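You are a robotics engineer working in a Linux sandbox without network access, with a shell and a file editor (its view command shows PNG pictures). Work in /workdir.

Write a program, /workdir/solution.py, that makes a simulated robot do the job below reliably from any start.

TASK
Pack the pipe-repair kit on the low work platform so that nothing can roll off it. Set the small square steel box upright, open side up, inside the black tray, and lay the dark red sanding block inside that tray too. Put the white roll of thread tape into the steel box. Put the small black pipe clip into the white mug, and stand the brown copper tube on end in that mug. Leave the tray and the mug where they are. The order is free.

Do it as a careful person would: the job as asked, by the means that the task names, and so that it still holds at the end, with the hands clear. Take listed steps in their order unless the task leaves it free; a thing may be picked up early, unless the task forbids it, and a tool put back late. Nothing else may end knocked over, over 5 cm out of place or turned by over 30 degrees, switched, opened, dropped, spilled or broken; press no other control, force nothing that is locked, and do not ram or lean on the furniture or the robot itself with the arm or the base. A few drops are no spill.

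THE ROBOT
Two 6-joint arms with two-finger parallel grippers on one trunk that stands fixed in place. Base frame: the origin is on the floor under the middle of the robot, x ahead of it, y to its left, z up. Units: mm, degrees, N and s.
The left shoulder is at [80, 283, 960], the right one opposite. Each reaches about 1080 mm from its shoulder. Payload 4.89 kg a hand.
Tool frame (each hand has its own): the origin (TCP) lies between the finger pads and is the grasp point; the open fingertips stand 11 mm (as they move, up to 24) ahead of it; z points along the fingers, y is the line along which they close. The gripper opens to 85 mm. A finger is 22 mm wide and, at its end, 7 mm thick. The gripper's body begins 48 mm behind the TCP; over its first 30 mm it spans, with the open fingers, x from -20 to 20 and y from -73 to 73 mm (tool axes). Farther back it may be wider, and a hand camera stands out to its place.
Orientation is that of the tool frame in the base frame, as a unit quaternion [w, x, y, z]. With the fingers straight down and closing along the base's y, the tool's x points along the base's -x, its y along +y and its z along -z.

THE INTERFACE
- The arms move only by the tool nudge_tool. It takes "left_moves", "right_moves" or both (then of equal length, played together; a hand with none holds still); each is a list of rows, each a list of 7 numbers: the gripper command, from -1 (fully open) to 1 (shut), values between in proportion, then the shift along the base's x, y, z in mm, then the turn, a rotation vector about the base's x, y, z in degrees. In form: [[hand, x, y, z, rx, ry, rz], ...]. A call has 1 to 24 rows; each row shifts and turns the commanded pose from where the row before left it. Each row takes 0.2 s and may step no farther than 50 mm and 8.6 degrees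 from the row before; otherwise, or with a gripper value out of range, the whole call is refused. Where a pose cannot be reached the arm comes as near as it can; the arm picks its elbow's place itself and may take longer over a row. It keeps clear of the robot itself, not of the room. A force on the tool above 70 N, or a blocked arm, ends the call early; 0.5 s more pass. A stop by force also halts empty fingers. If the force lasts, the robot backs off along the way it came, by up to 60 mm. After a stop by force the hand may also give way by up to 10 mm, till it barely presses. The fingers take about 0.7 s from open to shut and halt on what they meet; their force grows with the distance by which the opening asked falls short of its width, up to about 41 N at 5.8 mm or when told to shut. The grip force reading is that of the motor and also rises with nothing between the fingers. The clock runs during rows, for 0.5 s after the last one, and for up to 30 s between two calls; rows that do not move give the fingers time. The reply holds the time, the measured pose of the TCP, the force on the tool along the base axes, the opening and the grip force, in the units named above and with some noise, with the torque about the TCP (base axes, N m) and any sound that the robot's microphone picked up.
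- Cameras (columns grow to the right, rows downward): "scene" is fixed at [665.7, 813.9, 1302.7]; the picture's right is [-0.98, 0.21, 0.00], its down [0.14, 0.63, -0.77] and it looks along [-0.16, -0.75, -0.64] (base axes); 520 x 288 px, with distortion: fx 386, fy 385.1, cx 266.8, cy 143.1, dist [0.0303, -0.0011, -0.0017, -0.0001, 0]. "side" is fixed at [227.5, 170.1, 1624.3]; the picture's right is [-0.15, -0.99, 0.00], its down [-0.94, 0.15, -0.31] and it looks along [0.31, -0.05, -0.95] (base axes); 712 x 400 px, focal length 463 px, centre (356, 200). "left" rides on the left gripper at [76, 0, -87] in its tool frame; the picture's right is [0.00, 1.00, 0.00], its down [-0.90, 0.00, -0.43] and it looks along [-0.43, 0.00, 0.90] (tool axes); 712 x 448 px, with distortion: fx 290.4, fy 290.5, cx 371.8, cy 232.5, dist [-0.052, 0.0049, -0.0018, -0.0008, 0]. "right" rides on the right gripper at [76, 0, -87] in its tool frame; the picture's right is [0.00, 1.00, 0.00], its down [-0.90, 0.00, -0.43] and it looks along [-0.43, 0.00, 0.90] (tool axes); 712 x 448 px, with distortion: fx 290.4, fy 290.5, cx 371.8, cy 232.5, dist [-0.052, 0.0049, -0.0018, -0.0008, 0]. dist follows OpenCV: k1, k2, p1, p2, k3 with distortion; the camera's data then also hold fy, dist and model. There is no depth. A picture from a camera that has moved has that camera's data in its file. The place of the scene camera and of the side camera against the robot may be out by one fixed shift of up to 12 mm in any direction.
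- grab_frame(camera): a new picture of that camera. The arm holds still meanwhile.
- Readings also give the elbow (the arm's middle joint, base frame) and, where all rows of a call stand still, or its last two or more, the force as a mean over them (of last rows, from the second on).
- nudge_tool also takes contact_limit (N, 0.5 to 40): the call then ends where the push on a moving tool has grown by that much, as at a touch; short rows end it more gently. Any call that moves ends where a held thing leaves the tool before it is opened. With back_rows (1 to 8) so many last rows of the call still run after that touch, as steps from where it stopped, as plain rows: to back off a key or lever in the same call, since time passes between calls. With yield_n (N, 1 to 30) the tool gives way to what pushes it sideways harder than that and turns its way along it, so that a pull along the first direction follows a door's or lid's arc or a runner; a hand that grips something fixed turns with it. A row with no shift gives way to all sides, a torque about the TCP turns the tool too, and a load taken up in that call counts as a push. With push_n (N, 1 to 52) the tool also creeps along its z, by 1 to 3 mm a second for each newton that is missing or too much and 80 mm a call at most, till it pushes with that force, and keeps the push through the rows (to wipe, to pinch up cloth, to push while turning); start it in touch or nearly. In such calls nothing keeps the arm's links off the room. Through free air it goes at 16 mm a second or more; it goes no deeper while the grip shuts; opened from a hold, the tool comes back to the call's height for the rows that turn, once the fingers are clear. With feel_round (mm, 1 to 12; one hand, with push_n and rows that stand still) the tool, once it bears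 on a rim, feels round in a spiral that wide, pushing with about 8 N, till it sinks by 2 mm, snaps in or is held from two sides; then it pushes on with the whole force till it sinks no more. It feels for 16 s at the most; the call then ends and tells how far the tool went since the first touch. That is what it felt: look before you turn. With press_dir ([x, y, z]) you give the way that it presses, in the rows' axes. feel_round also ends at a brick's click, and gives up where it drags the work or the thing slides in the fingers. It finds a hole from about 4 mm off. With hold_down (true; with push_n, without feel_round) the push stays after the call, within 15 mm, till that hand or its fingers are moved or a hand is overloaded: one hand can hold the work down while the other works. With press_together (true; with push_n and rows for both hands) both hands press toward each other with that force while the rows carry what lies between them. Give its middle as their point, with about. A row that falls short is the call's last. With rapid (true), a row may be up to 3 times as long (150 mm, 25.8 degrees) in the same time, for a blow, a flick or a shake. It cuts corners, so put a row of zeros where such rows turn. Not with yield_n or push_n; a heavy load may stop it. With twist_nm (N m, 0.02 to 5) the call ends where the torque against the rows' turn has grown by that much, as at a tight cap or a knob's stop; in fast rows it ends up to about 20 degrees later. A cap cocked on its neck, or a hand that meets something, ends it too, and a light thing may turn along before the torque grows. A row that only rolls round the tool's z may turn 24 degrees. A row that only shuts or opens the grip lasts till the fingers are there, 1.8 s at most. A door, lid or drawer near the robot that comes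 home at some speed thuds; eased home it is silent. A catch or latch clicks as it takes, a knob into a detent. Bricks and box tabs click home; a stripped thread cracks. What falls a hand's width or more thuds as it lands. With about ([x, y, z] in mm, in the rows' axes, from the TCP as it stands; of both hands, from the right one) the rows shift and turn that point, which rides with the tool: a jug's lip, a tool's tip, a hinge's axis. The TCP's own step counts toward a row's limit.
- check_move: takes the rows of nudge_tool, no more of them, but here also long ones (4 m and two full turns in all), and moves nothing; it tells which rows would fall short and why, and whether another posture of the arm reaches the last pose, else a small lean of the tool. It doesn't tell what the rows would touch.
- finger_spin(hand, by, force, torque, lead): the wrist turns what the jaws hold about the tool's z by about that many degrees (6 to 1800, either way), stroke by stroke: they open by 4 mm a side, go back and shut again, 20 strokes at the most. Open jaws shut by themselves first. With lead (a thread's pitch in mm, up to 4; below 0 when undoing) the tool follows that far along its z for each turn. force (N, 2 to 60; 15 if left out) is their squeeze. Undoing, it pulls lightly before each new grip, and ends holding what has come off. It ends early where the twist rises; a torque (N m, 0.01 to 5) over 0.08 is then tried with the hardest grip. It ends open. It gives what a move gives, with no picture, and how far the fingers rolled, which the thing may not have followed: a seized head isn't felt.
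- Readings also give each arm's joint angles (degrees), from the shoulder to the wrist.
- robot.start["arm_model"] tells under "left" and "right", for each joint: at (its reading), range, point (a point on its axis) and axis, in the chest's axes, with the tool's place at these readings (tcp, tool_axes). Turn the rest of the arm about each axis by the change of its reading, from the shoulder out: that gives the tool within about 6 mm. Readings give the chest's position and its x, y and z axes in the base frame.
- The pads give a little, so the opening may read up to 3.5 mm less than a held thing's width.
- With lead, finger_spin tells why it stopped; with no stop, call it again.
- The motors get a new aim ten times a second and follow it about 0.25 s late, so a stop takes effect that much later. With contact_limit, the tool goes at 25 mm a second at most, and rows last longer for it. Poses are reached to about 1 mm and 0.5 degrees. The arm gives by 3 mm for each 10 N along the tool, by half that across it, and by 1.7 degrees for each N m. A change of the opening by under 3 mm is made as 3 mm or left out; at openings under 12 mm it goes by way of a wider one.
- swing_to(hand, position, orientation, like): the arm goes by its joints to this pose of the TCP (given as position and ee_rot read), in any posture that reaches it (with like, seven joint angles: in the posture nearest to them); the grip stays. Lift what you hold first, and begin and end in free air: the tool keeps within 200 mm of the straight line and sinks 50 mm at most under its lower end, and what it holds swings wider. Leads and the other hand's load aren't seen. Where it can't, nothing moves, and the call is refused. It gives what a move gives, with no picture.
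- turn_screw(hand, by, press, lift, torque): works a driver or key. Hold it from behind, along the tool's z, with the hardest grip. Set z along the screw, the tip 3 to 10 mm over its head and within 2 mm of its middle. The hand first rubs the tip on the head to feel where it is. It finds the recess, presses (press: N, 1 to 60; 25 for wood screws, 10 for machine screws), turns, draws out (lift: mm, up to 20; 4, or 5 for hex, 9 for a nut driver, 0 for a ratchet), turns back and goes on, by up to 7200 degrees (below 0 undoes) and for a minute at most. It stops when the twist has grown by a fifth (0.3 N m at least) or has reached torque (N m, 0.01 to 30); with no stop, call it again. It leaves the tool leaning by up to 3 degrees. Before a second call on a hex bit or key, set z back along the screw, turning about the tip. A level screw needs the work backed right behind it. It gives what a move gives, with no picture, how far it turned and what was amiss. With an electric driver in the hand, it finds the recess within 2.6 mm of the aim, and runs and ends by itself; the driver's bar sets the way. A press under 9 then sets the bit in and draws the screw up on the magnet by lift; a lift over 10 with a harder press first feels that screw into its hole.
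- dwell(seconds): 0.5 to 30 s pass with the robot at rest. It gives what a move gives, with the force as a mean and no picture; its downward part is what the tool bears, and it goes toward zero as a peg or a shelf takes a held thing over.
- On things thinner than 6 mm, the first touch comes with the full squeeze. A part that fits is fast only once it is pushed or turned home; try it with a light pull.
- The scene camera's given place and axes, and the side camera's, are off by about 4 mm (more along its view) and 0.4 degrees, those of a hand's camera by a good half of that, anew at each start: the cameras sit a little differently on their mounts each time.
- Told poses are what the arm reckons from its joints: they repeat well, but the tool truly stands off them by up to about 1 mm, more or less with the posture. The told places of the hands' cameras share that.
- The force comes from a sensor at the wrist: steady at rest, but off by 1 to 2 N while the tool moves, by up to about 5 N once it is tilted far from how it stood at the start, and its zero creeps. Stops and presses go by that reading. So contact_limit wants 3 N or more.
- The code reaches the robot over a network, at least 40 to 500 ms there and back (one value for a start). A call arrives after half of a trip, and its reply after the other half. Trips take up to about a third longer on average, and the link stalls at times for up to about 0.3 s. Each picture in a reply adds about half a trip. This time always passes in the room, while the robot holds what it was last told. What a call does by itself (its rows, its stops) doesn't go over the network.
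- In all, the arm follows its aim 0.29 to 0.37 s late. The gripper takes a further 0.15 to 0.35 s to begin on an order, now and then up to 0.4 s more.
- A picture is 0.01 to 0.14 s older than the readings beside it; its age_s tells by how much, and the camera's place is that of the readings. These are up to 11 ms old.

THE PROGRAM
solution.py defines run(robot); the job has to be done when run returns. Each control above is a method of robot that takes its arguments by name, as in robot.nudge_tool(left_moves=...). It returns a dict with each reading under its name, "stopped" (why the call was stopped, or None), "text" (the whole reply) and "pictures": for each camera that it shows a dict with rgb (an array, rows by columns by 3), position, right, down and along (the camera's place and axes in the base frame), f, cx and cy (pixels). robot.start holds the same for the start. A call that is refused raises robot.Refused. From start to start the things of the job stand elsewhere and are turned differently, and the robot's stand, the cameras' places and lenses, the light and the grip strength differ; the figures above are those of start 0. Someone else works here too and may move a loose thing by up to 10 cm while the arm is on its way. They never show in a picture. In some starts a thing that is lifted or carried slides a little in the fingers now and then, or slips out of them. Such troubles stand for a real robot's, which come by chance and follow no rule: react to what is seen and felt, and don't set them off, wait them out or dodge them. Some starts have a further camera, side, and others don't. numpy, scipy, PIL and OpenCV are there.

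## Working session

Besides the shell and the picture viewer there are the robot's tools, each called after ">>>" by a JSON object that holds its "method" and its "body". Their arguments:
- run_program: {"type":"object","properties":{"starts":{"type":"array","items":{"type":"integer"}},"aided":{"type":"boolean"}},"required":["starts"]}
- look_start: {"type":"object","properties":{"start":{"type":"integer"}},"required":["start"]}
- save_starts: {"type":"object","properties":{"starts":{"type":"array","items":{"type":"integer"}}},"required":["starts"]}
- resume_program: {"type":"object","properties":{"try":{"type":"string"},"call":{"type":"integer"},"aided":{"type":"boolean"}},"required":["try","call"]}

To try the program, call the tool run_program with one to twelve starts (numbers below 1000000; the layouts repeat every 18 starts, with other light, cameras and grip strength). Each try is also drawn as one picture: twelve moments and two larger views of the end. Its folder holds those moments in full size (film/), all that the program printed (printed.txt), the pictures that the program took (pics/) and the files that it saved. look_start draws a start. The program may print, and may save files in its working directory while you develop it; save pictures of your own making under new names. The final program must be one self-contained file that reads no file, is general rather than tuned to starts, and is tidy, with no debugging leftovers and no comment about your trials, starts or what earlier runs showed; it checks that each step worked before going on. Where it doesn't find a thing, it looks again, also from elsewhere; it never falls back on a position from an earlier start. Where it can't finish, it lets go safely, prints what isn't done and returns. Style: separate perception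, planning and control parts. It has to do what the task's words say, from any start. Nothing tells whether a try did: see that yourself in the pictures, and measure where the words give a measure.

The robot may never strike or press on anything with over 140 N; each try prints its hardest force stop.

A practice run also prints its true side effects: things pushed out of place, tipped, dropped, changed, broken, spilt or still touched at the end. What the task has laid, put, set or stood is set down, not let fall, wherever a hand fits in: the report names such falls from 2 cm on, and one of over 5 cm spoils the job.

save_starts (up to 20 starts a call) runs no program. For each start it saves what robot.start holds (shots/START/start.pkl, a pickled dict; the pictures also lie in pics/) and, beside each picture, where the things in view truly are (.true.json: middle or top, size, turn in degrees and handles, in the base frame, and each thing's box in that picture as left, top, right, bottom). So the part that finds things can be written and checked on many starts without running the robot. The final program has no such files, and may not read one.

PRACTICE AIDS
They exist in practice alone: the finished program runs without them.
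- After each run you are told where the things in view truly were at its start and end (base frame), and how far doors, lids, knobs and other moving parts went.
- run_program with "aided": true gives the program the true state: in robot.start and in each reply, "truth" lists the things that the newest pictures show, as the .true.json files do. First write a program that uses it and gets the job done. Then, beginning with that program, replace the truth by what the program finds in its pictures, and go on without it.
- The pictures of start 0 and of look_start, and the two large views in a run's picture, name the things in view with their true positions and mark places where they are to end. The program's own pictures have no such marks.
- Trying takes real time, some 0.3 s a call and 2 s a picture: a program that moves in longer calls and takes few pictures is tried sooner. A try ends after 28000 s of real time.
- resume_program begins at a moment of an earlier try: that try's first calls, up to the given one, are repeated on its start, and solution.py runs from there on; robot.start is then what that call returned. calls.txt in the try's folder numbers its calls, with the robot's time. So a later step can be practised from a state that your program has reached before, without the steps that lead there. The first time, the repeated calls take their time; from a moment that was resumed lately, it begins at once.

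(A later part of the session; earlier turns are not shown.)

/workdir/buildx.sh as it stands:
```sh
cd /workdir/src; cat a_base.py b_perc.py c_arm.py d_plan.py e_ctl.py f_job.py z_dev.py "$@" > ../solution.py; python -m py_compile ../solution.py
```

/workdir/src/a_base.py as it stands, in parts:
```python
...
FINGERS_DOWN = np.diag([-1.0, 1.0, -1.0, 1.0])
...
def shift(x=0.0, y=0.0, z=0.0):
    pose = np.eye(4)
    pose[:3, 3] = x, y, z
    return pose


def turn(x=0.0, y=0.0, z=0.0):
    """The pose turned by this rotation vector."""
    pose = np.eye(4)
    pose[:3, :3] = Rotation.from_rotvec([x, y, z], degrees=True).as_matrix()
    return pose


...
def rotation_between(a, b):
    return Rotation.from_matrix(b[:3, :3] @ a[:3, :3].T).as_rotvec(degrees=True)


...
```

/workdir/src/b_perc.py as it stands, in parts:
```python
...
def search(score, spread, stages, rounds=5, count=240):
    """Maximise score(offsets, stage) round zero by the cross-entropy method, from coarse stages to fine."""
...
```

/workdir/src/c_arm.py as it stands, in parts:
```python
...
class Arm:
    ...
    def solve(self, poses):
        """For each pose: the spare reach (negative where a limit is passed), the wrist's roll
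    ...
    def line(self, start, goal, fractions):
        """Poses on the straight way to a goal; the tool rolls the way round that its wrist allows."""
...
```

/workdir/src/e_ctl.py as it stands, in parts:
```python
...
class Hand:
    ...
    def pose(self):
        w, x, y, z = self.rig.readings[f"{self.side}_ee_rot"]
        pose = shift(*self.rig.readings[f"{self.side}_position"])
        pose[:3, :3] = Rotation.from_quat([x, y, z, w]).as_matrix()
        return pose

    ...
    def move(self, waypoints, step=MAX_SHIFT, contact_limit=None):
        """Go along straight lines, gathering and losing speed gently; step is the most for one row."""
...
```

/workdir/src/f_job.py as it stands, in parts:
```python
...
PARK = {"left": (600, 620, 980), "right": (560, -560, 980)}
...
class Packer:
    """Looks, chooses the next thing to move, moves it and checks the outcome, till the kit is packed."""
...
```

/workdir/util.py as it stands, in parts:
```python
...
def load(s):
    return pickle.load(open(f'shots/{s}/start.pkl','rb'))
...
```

>>> {"method": "run_program", "body": {"starts": [4,6,8,10,12,13], "aided": true}}

```text
start 4: the program ran to its end; ended at 83 s after 39 calls; force stops 0; side effects: none; picture: runs/012_start4/film.png
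truly, at the start (base frame, mm): steel back box middle [536.0, -46.0, 581.0], turned 136.0 degrees; tray top [619.0, 104.0, 573.0], turned 133.0 degrees; abrasive block middle [798.0, -70.0, 581.0], turned 57.0 degrees; thread tape roll middle [712.0, -13.0, 577.0], turned -64.0 degrees; steel back box top [536.0, -46.0, 572.0], turned 136.0 degrees; 20 mm black clip middle [819.0, -199.0, 575.0], turned -151.0 degrees; site mug top [484.0, 205.0, 575.0], turned 127.0 degrees; tarnished copper pipe middle [900.0, -198.0, 582.0], turned -44.0 degrees; patterned mug middle [473.0, 220.0, 622.0], turned 127.0 degrees; paperwork tray middle [619.0, 104.0, 586.0], turned 133.0 degrees
truly, at the end (base frame, mm): steel back box middle [537.0, -46.0, 585.0], turned 136.0 degrees; tray top [618.0, 102.0, 574.0], turned 133.0 degrees; abrasive block middle [795.0, -74.0, 582.0], turned 57.0 degrees; thread tape roll middle [711.0, -16.0, 578.0], turned -65.0 degrees; steel back box top [537.0, -46.0, 575.0], turned 136.0 degrees; 20 mm black clip middle [494.0, 197.0, 590.0], turned -124.0 degrees; site mug top [483.0, 204.0, 577.0], turned 127.0 degrees; tarnished copper pipe middle [473.0, 214.0, 697.0], turned -148.0 degrees; patterned mug middle [472.0, 219.0, 624.0], turned 127.0 degrees; paperwork tray middle [619.0, 102.0, 588.0], turned 133.0 degrees; hop-up platform middle [650.0, -20.0, 287.0], turned -60.0 degrees
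along 5.0 gap 28.1 held [-9.  8. 79.] yaw -130 -> landed [ 8. -7.  6.] yaw -132 r 10.6
short 26.5 tube [-13.  12. 141.] F [ 1.4 -0.1  1. ] F [1.5 1.  3.1] F [ 0.8  0.8 -1.5] dragged [ 8. -7.  7.]
short 17.6 tube [-13.  11. 132.] F [1.4 0.5 1. ] F [1.1 0.5 3.2] F [0.1 1.4 8.2] dragged [ 8. -8.  7.]
->  [-11.   9. 122.] clip [10. -8. 15.] mug [-1. -1.  2.]

start 6: the program ran to its end; ended at 64 s after 28 calls; force stops 0; side effects: none; picture: runs/012_start6/film.png
truly, at the start (base frame, mm): steel back box middle [535.0, -36.0, 581.0], turned 35.0 degrees; tray top [638.0, 178.0, 573.0], turned 39.0 degrees; abrasive block middle [715.0, 13.0, 581.0], turned -114.0 degrees; thread tape roll middle [659.0, -178.0, 577.0], turned -45.0 degrees; steel back box top [535.0, -36.0, 572.0], turned 35.0 degrees; 20 mm black clip middle [867.0, -125.0, 575.0], turned -169.0 degrees; site mug top [457.0, 264.0, 575.0], turned -169.0 degrees; tarnished copper pipe middle [763.0, -176.0, 582.0], turned -43.0 degrees; paperwork tray middle [638.0, 178.0, 586.0], turned 39.0 degrees
truly, at the end (base frame, mm): steel back box middle [535.0, -36.0, 582.0], turned 35.0 degrees; tray top [637.0, 177.0, 573.0], turned 38.0 degrees; abrasive block middle [714.0, 13.0, 581.0], turned -114.0 degrees; thread tape roll middle [658.0, -178.0, 577.0], turned -45.0 degrees; steel back box top [535.0, -36.0, 572.0], turned 35.0 degrees; 20 mm black clip middle [462.0, 256.0, 581.0], turned -148.0 degrees; site mug top [456.0, 266.0, 575.0], turned -168.0 degrees; tarnished copper pipe middle [448.0, 279.0, 695.0], turned 27.0 degrees; patterned mug middle [437.0, 262.0, 622.0], turned -168.0 degrees; paperwork tray middle [637.0, 177.0, 586.0], turned 38.0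 degrees; hop-up platform middle [621.0, 20.0, 285.0], turned -60.0 degrees
along 8.0 gap 28.1 held [-6. 10. 79.] yaw -150 -> landed [ 6. -9.  6.] yaw -149 r 10.8
short 5.0 tube [ -9.  15. 120.] F [-0.6  0.2 -0.9] ->  [ -9.  15. 120.] clip [ 5. -8.  6.] mug [-1.  2.  0.]

start 8: the program crashed; ended at 76 s after 37 calls; force stops 0; side effects: none; picture: runs/012_start8/film.png
truly, at the start (base frame, mm): steel back box middle [611.0, -117.0, 581.0], turned 137.0 degrees; tray top [625.0, 167.0, 573.0], turned 30.0 degrees; abrasive block middle [705.0, -44.0, 581.0], turned -132.0 degrees; thread tape roll middle [561.0, 10.0, 577.0], turned 149.0 degrees; steel back box top [611.0, -117.0, 572.0], turned 137.0 degrees; 20 mm black clip middle [747.0, -271.0, 575.0], turned -145.0 degrees; site mug top [515.0, 280.0, 575.0], turned 23.0 degrees; tarnished copper pipe middle [851.0, -196.0, 582.0], turned 89.0 degrees; patterned mug middle [533.0, 287.0, 621.0], turned 23.0 degrees; paperwork tray middle [625.0, 167.0, 586.0], turned 30.0 degrees
truly, at the end (base frame, mm): steel back box middle [611.0, -117.0, 582.0], turned 137.0 degrees; tray top [624.0, 166.0, 573.0], turned 30.0 degrees; abrasive block middle [705.0, -44.0, 581.0], turned -132.0 degrees; thread tape roll middle [561.0, 10.0, 577.0], turned 149.0 degrees; steel back box top [611.0, -117.0, 572.0], turned 137.0 degrees; 20 mm black clip middle [521.0, 270.0, 581.0], turned -153.0 degrees; site mug top [514.0, 281.0, 575.0], turned 21.0 degrees; tarnished copper pipe middle [497.0, 306.0, 703.0], turned -67.0 degrees; patterned mug middle [532.0, 287.0, 622.0], turned 21.0 degrees; paperwork tray middle [624.0, 166.0, 586.0], turned 30.0 degrees
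along 5.0 gap 28.1 held [-11.   5.  79.] yaw -110 -> landed [ 3. -4.  6.] yaw -151 r 5.0
short 16.5 tube [ -7.  14. 132.] F [ 0.9 -0.9  2.5] F [ 1.  -0.4  4.6] F [0.7 3.3 8.4] dragged [  5. -11.   5.]
short 16.7 tube [ -7.  13. 132.] F [ 1.5 -0.1  3.2] F [ 1.1 -0.4  5.2] F [1.2 3.1 8.2] dragged [  6. -11.   5.]
Traceback (most recent call last):
  File "solution.py", line 1550, in run
    pk.let_go(hand,pl); robot.dwell(seconds=2); see(pk,hand)
    ~~~~~~~~~^^^^^^^^^
  File "solution.py", line 1394, in let_go
    hand.move([shift(*placement.away * 60.0) @ hand.pose], step=10.0)
    ~~~~~~~~~^^^^^^^^^^^^^^^^^^^^^^^^^^^^^^^^^^^^^^^^^^^^^^^^^^^^^^^^
  File "solution.py", line 1188, in move
    raise Trouble(f"the {self.side} hand fell short of its aim")
<run_path>.Trouble: the right hand fell short of its aim

start 10: the program ran to its end; ended at 66 s after 29 calls; force stops 0; side effects: none; picture: runs/012_start10/film.png
truly, at the start (base frame, mm): steel back box middle [634.0, -77.0, 581.0], turned 37.0 degrees; tray top [673.0, 203.0, 573.0], turned 29.0 degrees; abrasive block middle [747.0, -10.0, 581.0], turned 147.0 degrees; thread tape roll middle [875.0, -126.0, 577.0], turned 35.0 degrees; steel back box top [634.0, -77.0, 572.0], turned 37.0 degrees; 20 mm black clip middle [830.0, -73.0, 575.0], turned -155.0 degrees; site mug top [530.0, 301.0, 575.0], turned 52.0 degrees; tarnished copper pipe middle [800.0, -184.0, 582.0], turned -45.0 degrees; patterned mug middle [541.0, 316.0, 621.0], turned 52.0 degrees; paperwork tray middle [673.0, 203.0, 586.0], turned 29.0 degrees
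truly, at the end (base frame, mm): steel back box middle [634.0, -77.0, 582.0], turned 37.0 degrees; tray top [672.0, 202.0, 573.0], turned 29.0 degrees; abrasive block middle [747.0, -11.0, 582.0], turned 147.0 degrees; thread tape roll middle [873.0, -127.0, 577.0], turned 35.0 degrees; steel back box top [634.0, -77.0, 573.0], turned 37.0 degrees; 20 mm black clip middle [538.0, 291.0, 581.0], turned -135.0 degrees; site mug top [529.0, 300.0, 575.0], turned 52.0 degrees; tarnished copper pipe middle [521.0, 312.0, 695.0], turned -149.0 degrees; patterned mug middle [541.0, 315.0, 622.0], turned 52.0 degrees; paperwork tray middle [672.0, 203.0, 586.0], turned 29.0 degrees; hop-up platform middle [656.0, 55.0, 285.0], turned -60.0 degrees
along 8.0 gap 28.1 held [-10.   7.  80.] yaw -130 -> landed [ 8. -9.  6.] yaw -135 r 12.0
short 4.5 tube [-13.  13. 121.] F [ 1.  -0.6  1.3] ->  [ -9.  11. 120.] clip [  8. -10.   6.] mug [-1. -1.  0.]

start 12: the program crashed; ended at 46 s after 20 calls; force stops 0; side effects: tarnished pipe is still touched; picture: runs/012_start12/film.png
truly, at the start (base frame, mm): steel back box middle [630.0, -53.0, 581.0], turned -45.0 degrees; tray top [664.0, 172.0, 573.0], turned -45.0 degrees; abrasive block middle [773.0, 36.0, 581.0], turned -92.0 degrees; thread tape roll middle [694.0, -142.0, 577.0], turned -45.0 degrees; steel back box top [630.0, -53.0, 572.0], turned -45.0 degrees; 20 mm black clip middle [871.0, -141.0, 575.0], turned -107.0 degrees; site mug top [435.0, 278.0, 575.0], turned -132.0 degrees; tarnished copper pipe middle [813.0, -44.0, 582.0], turned 53.0 degrees; patterned mug middle [422.0, 264.0, 622.0], turned -132.0 degrees; paperwork tray middle [664.0, 172.0, 586.0], turned -45.0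 degrees
truly, at the end (base frame, mm): steel back box middle [630.0, -53.0, 581.0], turned -45.0 degrees; tray top [664.0, 172.0, 573.0], turned -45.0 degrees; abrasive block middle [773.0, 36.0, 581.0], turned -92.0 degrees; thread tape roll middle [694.0, -142.0, 577.0], turned -45.0 degrees; steel back box top [630.0, -53.0, 572.0], turned -45.0 degrees; 20 mm black clip middle [438.0, 285.0, 581.0], turned -73.0 degrees; site mug top [435.0, 278.0, 575.0], turned -132.0 degrees; tarnished copper pipe middle [430.0, 264.0, 811.0], turned 61.0 degrees; patterned mug middle [422.0, 264.0, 622.0], turned -132.0 degrees; paperwork tray middle [664.0, 172.0, 586.0], turned -45.0 degrees
along 8.0 gap 28.1 held [-11.  -4.  79.] yaw -70 -> landed [3. 7. 6.] yaw -73 r 7.6
Traceback (most recent call last):
  File "solution.py", line 1542, in run
    pl=pk.aim(hand,'mug'); pk.travel(hand,pl.hover); short=hand.feel_to(shift(z=-5)@pl.tool,creep=22.); see(pk,hand)
                           ~~~~~~~~~^^^^^^^^^^^^^^^
  File "solution.py", line 1252, in travel
    self.go(hand, goal)
    ~~~~~~~^^^^^^^^^^^^
  File "solution.py", line 1236, in go
    hand.move(path)
    ~~~~~~~~~^^^^^^
  File "solution.py", line 1188, in move
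    raise Trouble(f"the {self.side} hand fell short of its aim")
<run_path>.Trouble: the right hand fell short of its aim

start 13: the program ran to its end; ended at 84 s after 41 calls; force stops 0; side effects: none; picture: runs/012_start13/film.png
truly, at the start (base frame, mm): steel back box middle [651.0, -25.0, 581.0], turned 134.0 degrees; tray top [607.0, 143.0, 573.0], turned -45.0 degrees; abrasive block middle [794.0, 52.0, 581.0], turned 118.0 degrees; thread tape roll middle [694.0, -142.0, 577.0], turned -45.0 degrees; steel back box top [651.0, -25.0, 572.0], turned 134.0 degrees; 20 mm black clip middle [906.0, -98.0, 575.0], turned 115.0 degrees; site mug top [585.0, 384.0, 575.0], turned -110.0 degrees; tarnished copper pipe middle [856.0, -167.0, 582.0], turned 147.0 degrees; patterned mug middle [579.0, 366.0, 621.0], turned -110.0 degrees; paperwork tray middle [607.0, 143.0, 586.0], turned -45.0 degrees
truly, at the end (base frame, mm): steel back box middle [651.0, -25.0, 581.0], turned 134.0 degrees; tray top [607.0, 143.0, 573.0], turned -45.0 degrees; abrasive block middle [794.0, 52.0, 581.0], turned 118.0 degrees; thread tape roll middle [694.0, -142.0, 577.0], turned -45.0 degrees; steel back box top [651.0, -25.0, 572.0], turned 134.0 degrees; 20 mm black clip middle [576.0, 381.0, 581.0], turned 20.0 degrees; site mug top [585.0, 384.0, 575.0], turned -110.0 degrees; tarnished copper pipe middle [569.0, 379.0, 706.0], turned -170.0 degrees; patterned mug middle [578.0, 367.0, 621.0], turned -110.0 degrees; paperwork tray middle [607.0, 143.0, 586.0], turned -45.0 degrees; hop-up platform middle [658.0, 57.0, 285.0], turned -60.0 degrees
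along 8.0 gap 28.0 held [ 2. 12. 79.] yaw -10 -> landed [5. 2. 6.] yaw 19 r 5.4
short 16.9 tube [-17.  -5. 131.] F [-1.1  1.  -0.9] F [-1.5  0.6  1.9] F [-4.   0.3  5.8] dragged [12.  4.  5.]
short 16.8 tube [-16.  -5. 131.] F [-0.9  0.9 -0.3] F [-1.2  0.7  2.2] F [-4.6 -0.2  6.8] dragged [12.  4.  5.]
->  [-16.  -5. 131.] clip [-9. -3.  6.] mug [0. 0. 0.]
```

```bash
cd /workdir; cat > src/x_chk.py <<'E'

def run(robot):
    pk=Packer(robot); hand=pk.hands[1]; print(robot.start['text'][:700]); print(hand.pose, hand.arm.solve(hand.pose[None]))
    for d in ([0,0,10],[-20,0,0],[0,20,0],[0,0,-110],[-60,40,0]):
        r=robot.check_move(right_moves=[[1,*d,0,0,0]]); print(d,{k:v for k,v in r.items() if k not in('pictures','truth')})
E
./buildx.sh x_chk.py; tail -3 runs/012_start12/calls.txt; tail -3 runs/012_start8/calls.txt
```

```text
18 39.3 s nudge_tool
19 41.3 s nudge_tool
20 46.2 s nudge_tool
35 71.7 s grab_frame
36 73.7 s nudge_tool
37 75.7 s nudge_tool
```

>>> {"method": "resume_program", "body": {"try": "012_start12", "call": 20, "aided": true}}

```text
start 12: the program ran to its end; ended at 47 s after 5 calls; force stops 0; side effects: tarnished pipe is still touched; picture: runs/013_start12/film.png
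truly, at the start (base frame, mm): steel back box middle [630.0, -53.0, 581.0], turned -45.0 degrees; tray top [664.0, 172.0, 573.0], turned -45.0 degrees; abrasive block middle [773.0, 36.0, 581.0], turned -92.0 degrees; thread tape roll middle [694.0, -142.0, 577.0], turned -45.0 degrees; steel back box top [630.0, -53.0, 572.0], turned -45.0 degrees; 20 mm black clip middle [871.0, -141.0, 575.0], turned -107.0 degrees; site mug top [435.0, 278.0, 575.0], turned -132.0 degrees; tarnished copper pipe middle [813.0, -44.0, 582.0], turned 53.0 degrees; patterned mug middle [422.0, 264.0, 622.0], turned -132.0 degrees; paperwork tray middle [664.0, 172.0, 586.0], turned -45.0 degrees
truly, at the end (base frame, mm): steel back box middle [630.0, -53.0, 581.0], turned -45.0 degrees; tray top [664.0, 172.0, 573.0], turned -45.0 degrees; abrasive block middle [773.0, 36.0, 581.0], turned -92.0 degrees; thread tape roll middle [694.0, -142.0, 577.0], turned -45.0 degrees; steel back box top [630.0, -53.0, 572.0], turned -45.0 degrees; 20 mm black clip middle [438.0, 285.0, 581.0], turned -73.0 degrees; site mug top [435.0, 278.0, 575.0], turned -132.0 degrees; tarnished copper pipe middle [430.0, 264.0, 811.0], turned 62.0 degrees; patterned mug middle [422.0, 264.0, 622.0], turned -132.0 degrees; paperwork tray middle [664.0, 172.0, 586.0], turned -45.0 degrees
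0.6   0.6  -0.5 274.4]
 [ -0.7   0.1  -0.7 838.5]
 [  0.    0.    0.    1. ]] ArmState(spare=array([26.7]), roll=array([123.9]), links=array([[[ 307.7,  399.1, 1013.2],
        [ 266.7,  314.5, 1047.4],
        [ 327.1,  285.3, 1047.4],
        [ 387.4,  256.1, 1047.4],
        [ 344.1,  166.7, 1035.8]]]))
[0, 0, 10] {'stopped': None, 'text': 'every row is in reach', 'every row is in reach': ''}
[-20, 0, 0] {'stopped': None, 'text': 'right hand would fall short: row 1 (row 1: the arm would meet the other arm; short by 20.0 mm and 0.0 degrees; no clear posture reaches the last pose from here; it does with the tool turned by [12.0, 9.0, 1.0] degrees about the base axes)', 'right hand would fall short': 'row 1 (row 1: the arm would meet the other arm; short by 20.0 mm and 0.0 degrees; no clear posture reaches the last pose from here; it does with the tool turned by [12.0, 9.0, 1.0] degrees about the base axes)'}
[0, 20, 0] {'stopped': None, 'text': 'right hand would fall short: row 1 (row 1: the arm would meet the other arm; short by 16.0 mm and 0.0 degrees; no clear posture reaches the last pose from here; it does with the tool turned by [12.0, 9.0, 1.0] degrees about the base axes)', 'right hand would fall short': 'row 1 (row 1: the arm would meet the other arm; short by 16.0 mm and 0.0 degrees; no clear posture reaches the last pose from here; it does with the tool turned by [12.0, 9.0, 1.0] degrees about the base axes)'}
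[0, 0, -110] {'stopped': None, 'text': 'right hand would fall short: row 1 (row 1: the arm would meet the other arm; short by 110.0 mm and 0.0 degrees; no clear posture reaches the last pose from here; it does with the tool turned by [12.0, 9.0, 1.0] degrees about the base axes)', 'right hand would fall short': 'row 1 (row 1: the arm would meet the other arm; short by 110.0 mm and 0.0 degrees; no clear posture reaches the last pose from here; it does with the tool turned by [12.0, 9.0, 1.0] degrees about the base axes)'}
[-60, 40, 0] {'stopped': None, 'text': 'right hand would fall short: row 1 (row 1: the arm would meet the other arm; short by 72.0 mm and 0.0 degrees; no clear posture reaches the last pose from here; it does with the tool turned by [23.0, 19.0, 2.0] degrees about the base axes)', 'right hand would fall short': 'row 1 (row 1: the arm would meet the other arm; short by 72.0 mm and 0.0 degrees; no clear posture reaches the last pose from here; it does with the tool turned by [23.0, 19.0, 2.0] degrees about the base axes)'}
```

```bash
cd /workdir; cat > src/x_chk.py <<'E'

def run(robot):
    pk=Packer(robot); rng=np.random.default_rng(0); out=[]
    for hand,other in (pk.hands[::-1],pk.hands):
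        sg=1 if hand.side=='right' else -1
        hand.move([shift(*PARK[hand.side])@FINGERS_DOWN]); other.move([shift(*PARK[other.side])@FINGERS_DOWN])
        hand.move([shift(620,150*sg,900)@FINGERS_DOWN]); el=np.array(hand.rig.readings[other.side+'_elbow']); n=0
        while n<350:
            p=shift(rng.uniform(380,640),sg*rng.uniform(-100,480),rng.uniform(600,950))@turn(z=rng.uniform(0,360))@turn(y=rng.choice([0,20,-20,45,45,45,60]))@FINGERS_DOWN@turn(z=rng.choice([0,180]))
            ps=hand.arm.line(hand.pose,p,np.linspace(0,1,7)); st=hand.arm.solve(ps)
            if st.spare.min()<0: continue
            n+=1; r=robot.check_move(**{hand.side+'_moves':[[-1,*(b-a)[:3,3].tolist(),*rotation_between(a,b).tolist()] for a,b in zip(ps,ps[1:])]})
            out.append((hand.side,ps,st.links,r['text'],el,other.pose))
    pickle.dump(out,open('chk.pkl','wb'))
E
./buildx.sh x_chk.py
```

```text
(no output)
```

>>> {"method": "run_program", "body": {"starts": [12], "aided": true}}

```text
start 12: the program ran to its end; ended at 116 s after 706 calls; force stops 0; side effects: none; picture: runs/014_start12/film.png
truly, at the start (base frame, mm): steel back box middle [630.0, -53.0, 581.0], turned -45.0 degrees; tray top [664.0, 172.0, 573.0], turned -45.0 degrees; abrasive block middle [773.0, 36.0, 581.0], turned -92.0 degrees; thread tape roll middle [694.0, -142.0, 577.0], turned -45.0 degrees; steel back box top [630.0, -53.0, 572.0], turned -45.0 degrees; 20 mm black clip middle [871.0, -141.0, 575.0], turned -107.0 degrees; site mug top [435.0, 278.0, 575.0], turned -132.0 degrees; tarnished copper pipe middle [813.0, -44.0, 582.0], turned 53.0 degrees; patterned mug middle [422.0, 264.0, 622.0], turned -132.0 degrees; paperwork tray middle [664.0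, 172.0, 586.0], turned -45.0 degrees
truly, at the end (base frame, mm): steel back box middle [630.0, -53.0, 581.0], turned -45.0 degrees; tray top [664.0, 172.0, 573.0], turned -45.0 degrees; abrasive block middle [773.0, 36.0, 581.0], turned -92.0 degrees; thread tape roll middle [694.0, -142.0, 577.0], turned -45.0 degrees; steel back box top [630.0, -53.0, 572.0], turned -45.0 degrees; 20 mm black clip middle [871.0, -141.0, 575.0], turned -107.0 degrees; site mug top [435.0, 278.0, 575.0], turned -132.0 degrees; tarnished copper pipe middle [813.0, -44.0, 582.0], turned 53.0 degrees
```

```bash
cd /workdir; cat > t20.py <<'E'
from pdev import *
import re,collections
O=pickle.load(open('runs/014_start12/chk.pkl','rb'))
for side,sg in(('right',1),('left',-1)):
    R=[o for o in O if o[0]==side]; print(side,R[0][4],collections.Counter((re.search(r'row \d+: ([^;]*)',o[3]) or [0,'ok'])[1] for o in R))
    sh=np.array([80,283*sg,960.]); ok=[];bad=[]
    for o in R:
        m=re.search(r'row (\d+): ([^;]*)',o[3]); d=np.linalg.norm(o[2]-sh,axis=-1).min(1)
        if m: k=int(m[1]); bad.append((round(d[k]),round(d[k-1]),m[2][-12:],o[1][k][:3,3].round(),o[2][k][0].round(),o[2][k][3].round()))
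        else: ok.append(d.min())
    print('ok',np.sort(ok)[:25].round()); 
    for b in sorted(bad,key=lambda b:-b[0])[:16]: print(b)
E
python t20.py
```

```text
right [ 146.   469.  1372.9] Counter({'ok': 347, "the arm would meet the robot's body": 2, 'the arm would meet the other arm': 1})
ok [176. 212. 217. 223. 231. 237. 238. 239. 243. 246. 253. 255. 257. 259. 264. 265. 265. 270. 272. 274. 277. 288. 289. 290. 291.]
(366, 373, "robot's body", array([580., -28., 838.]), array([409.,  92., 959.]), array([432., -70., 927.]))
(360, 326, "robot's body", array([572., 312., 603.]), array([379., 394., 724.]), array([446., 242., 703.]))
(215, 256, 'he other arm', array([397., 258., 885.]), array([ 285.,  388., 1056.]), array([ 368.,  248., 1095.]))
left [ 100.8 -435.9 1383. ] Counter({'ok': 348, "the arm would meet the robot's body": 1, 'the arm would meet the other arm': 1})
ok [206. 226. 226. 226. 238. 239. 244. 245. 246. 247. 252. 253. 255. 255. 255. 257. 262. 262. 270. 270. 280. 280. 284. 286. 287.]
(321, 308, "robot's body", array([ 601., -340.,  715.]), array([ 398., -393.,  836.]), array([ 466., -247.,  792.]))
(188, 213, 'he other arm', array([ 415., -291.,  794.]), array([ 275., -447.,  915.]), array([ 368., -322.,  974.]))
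```

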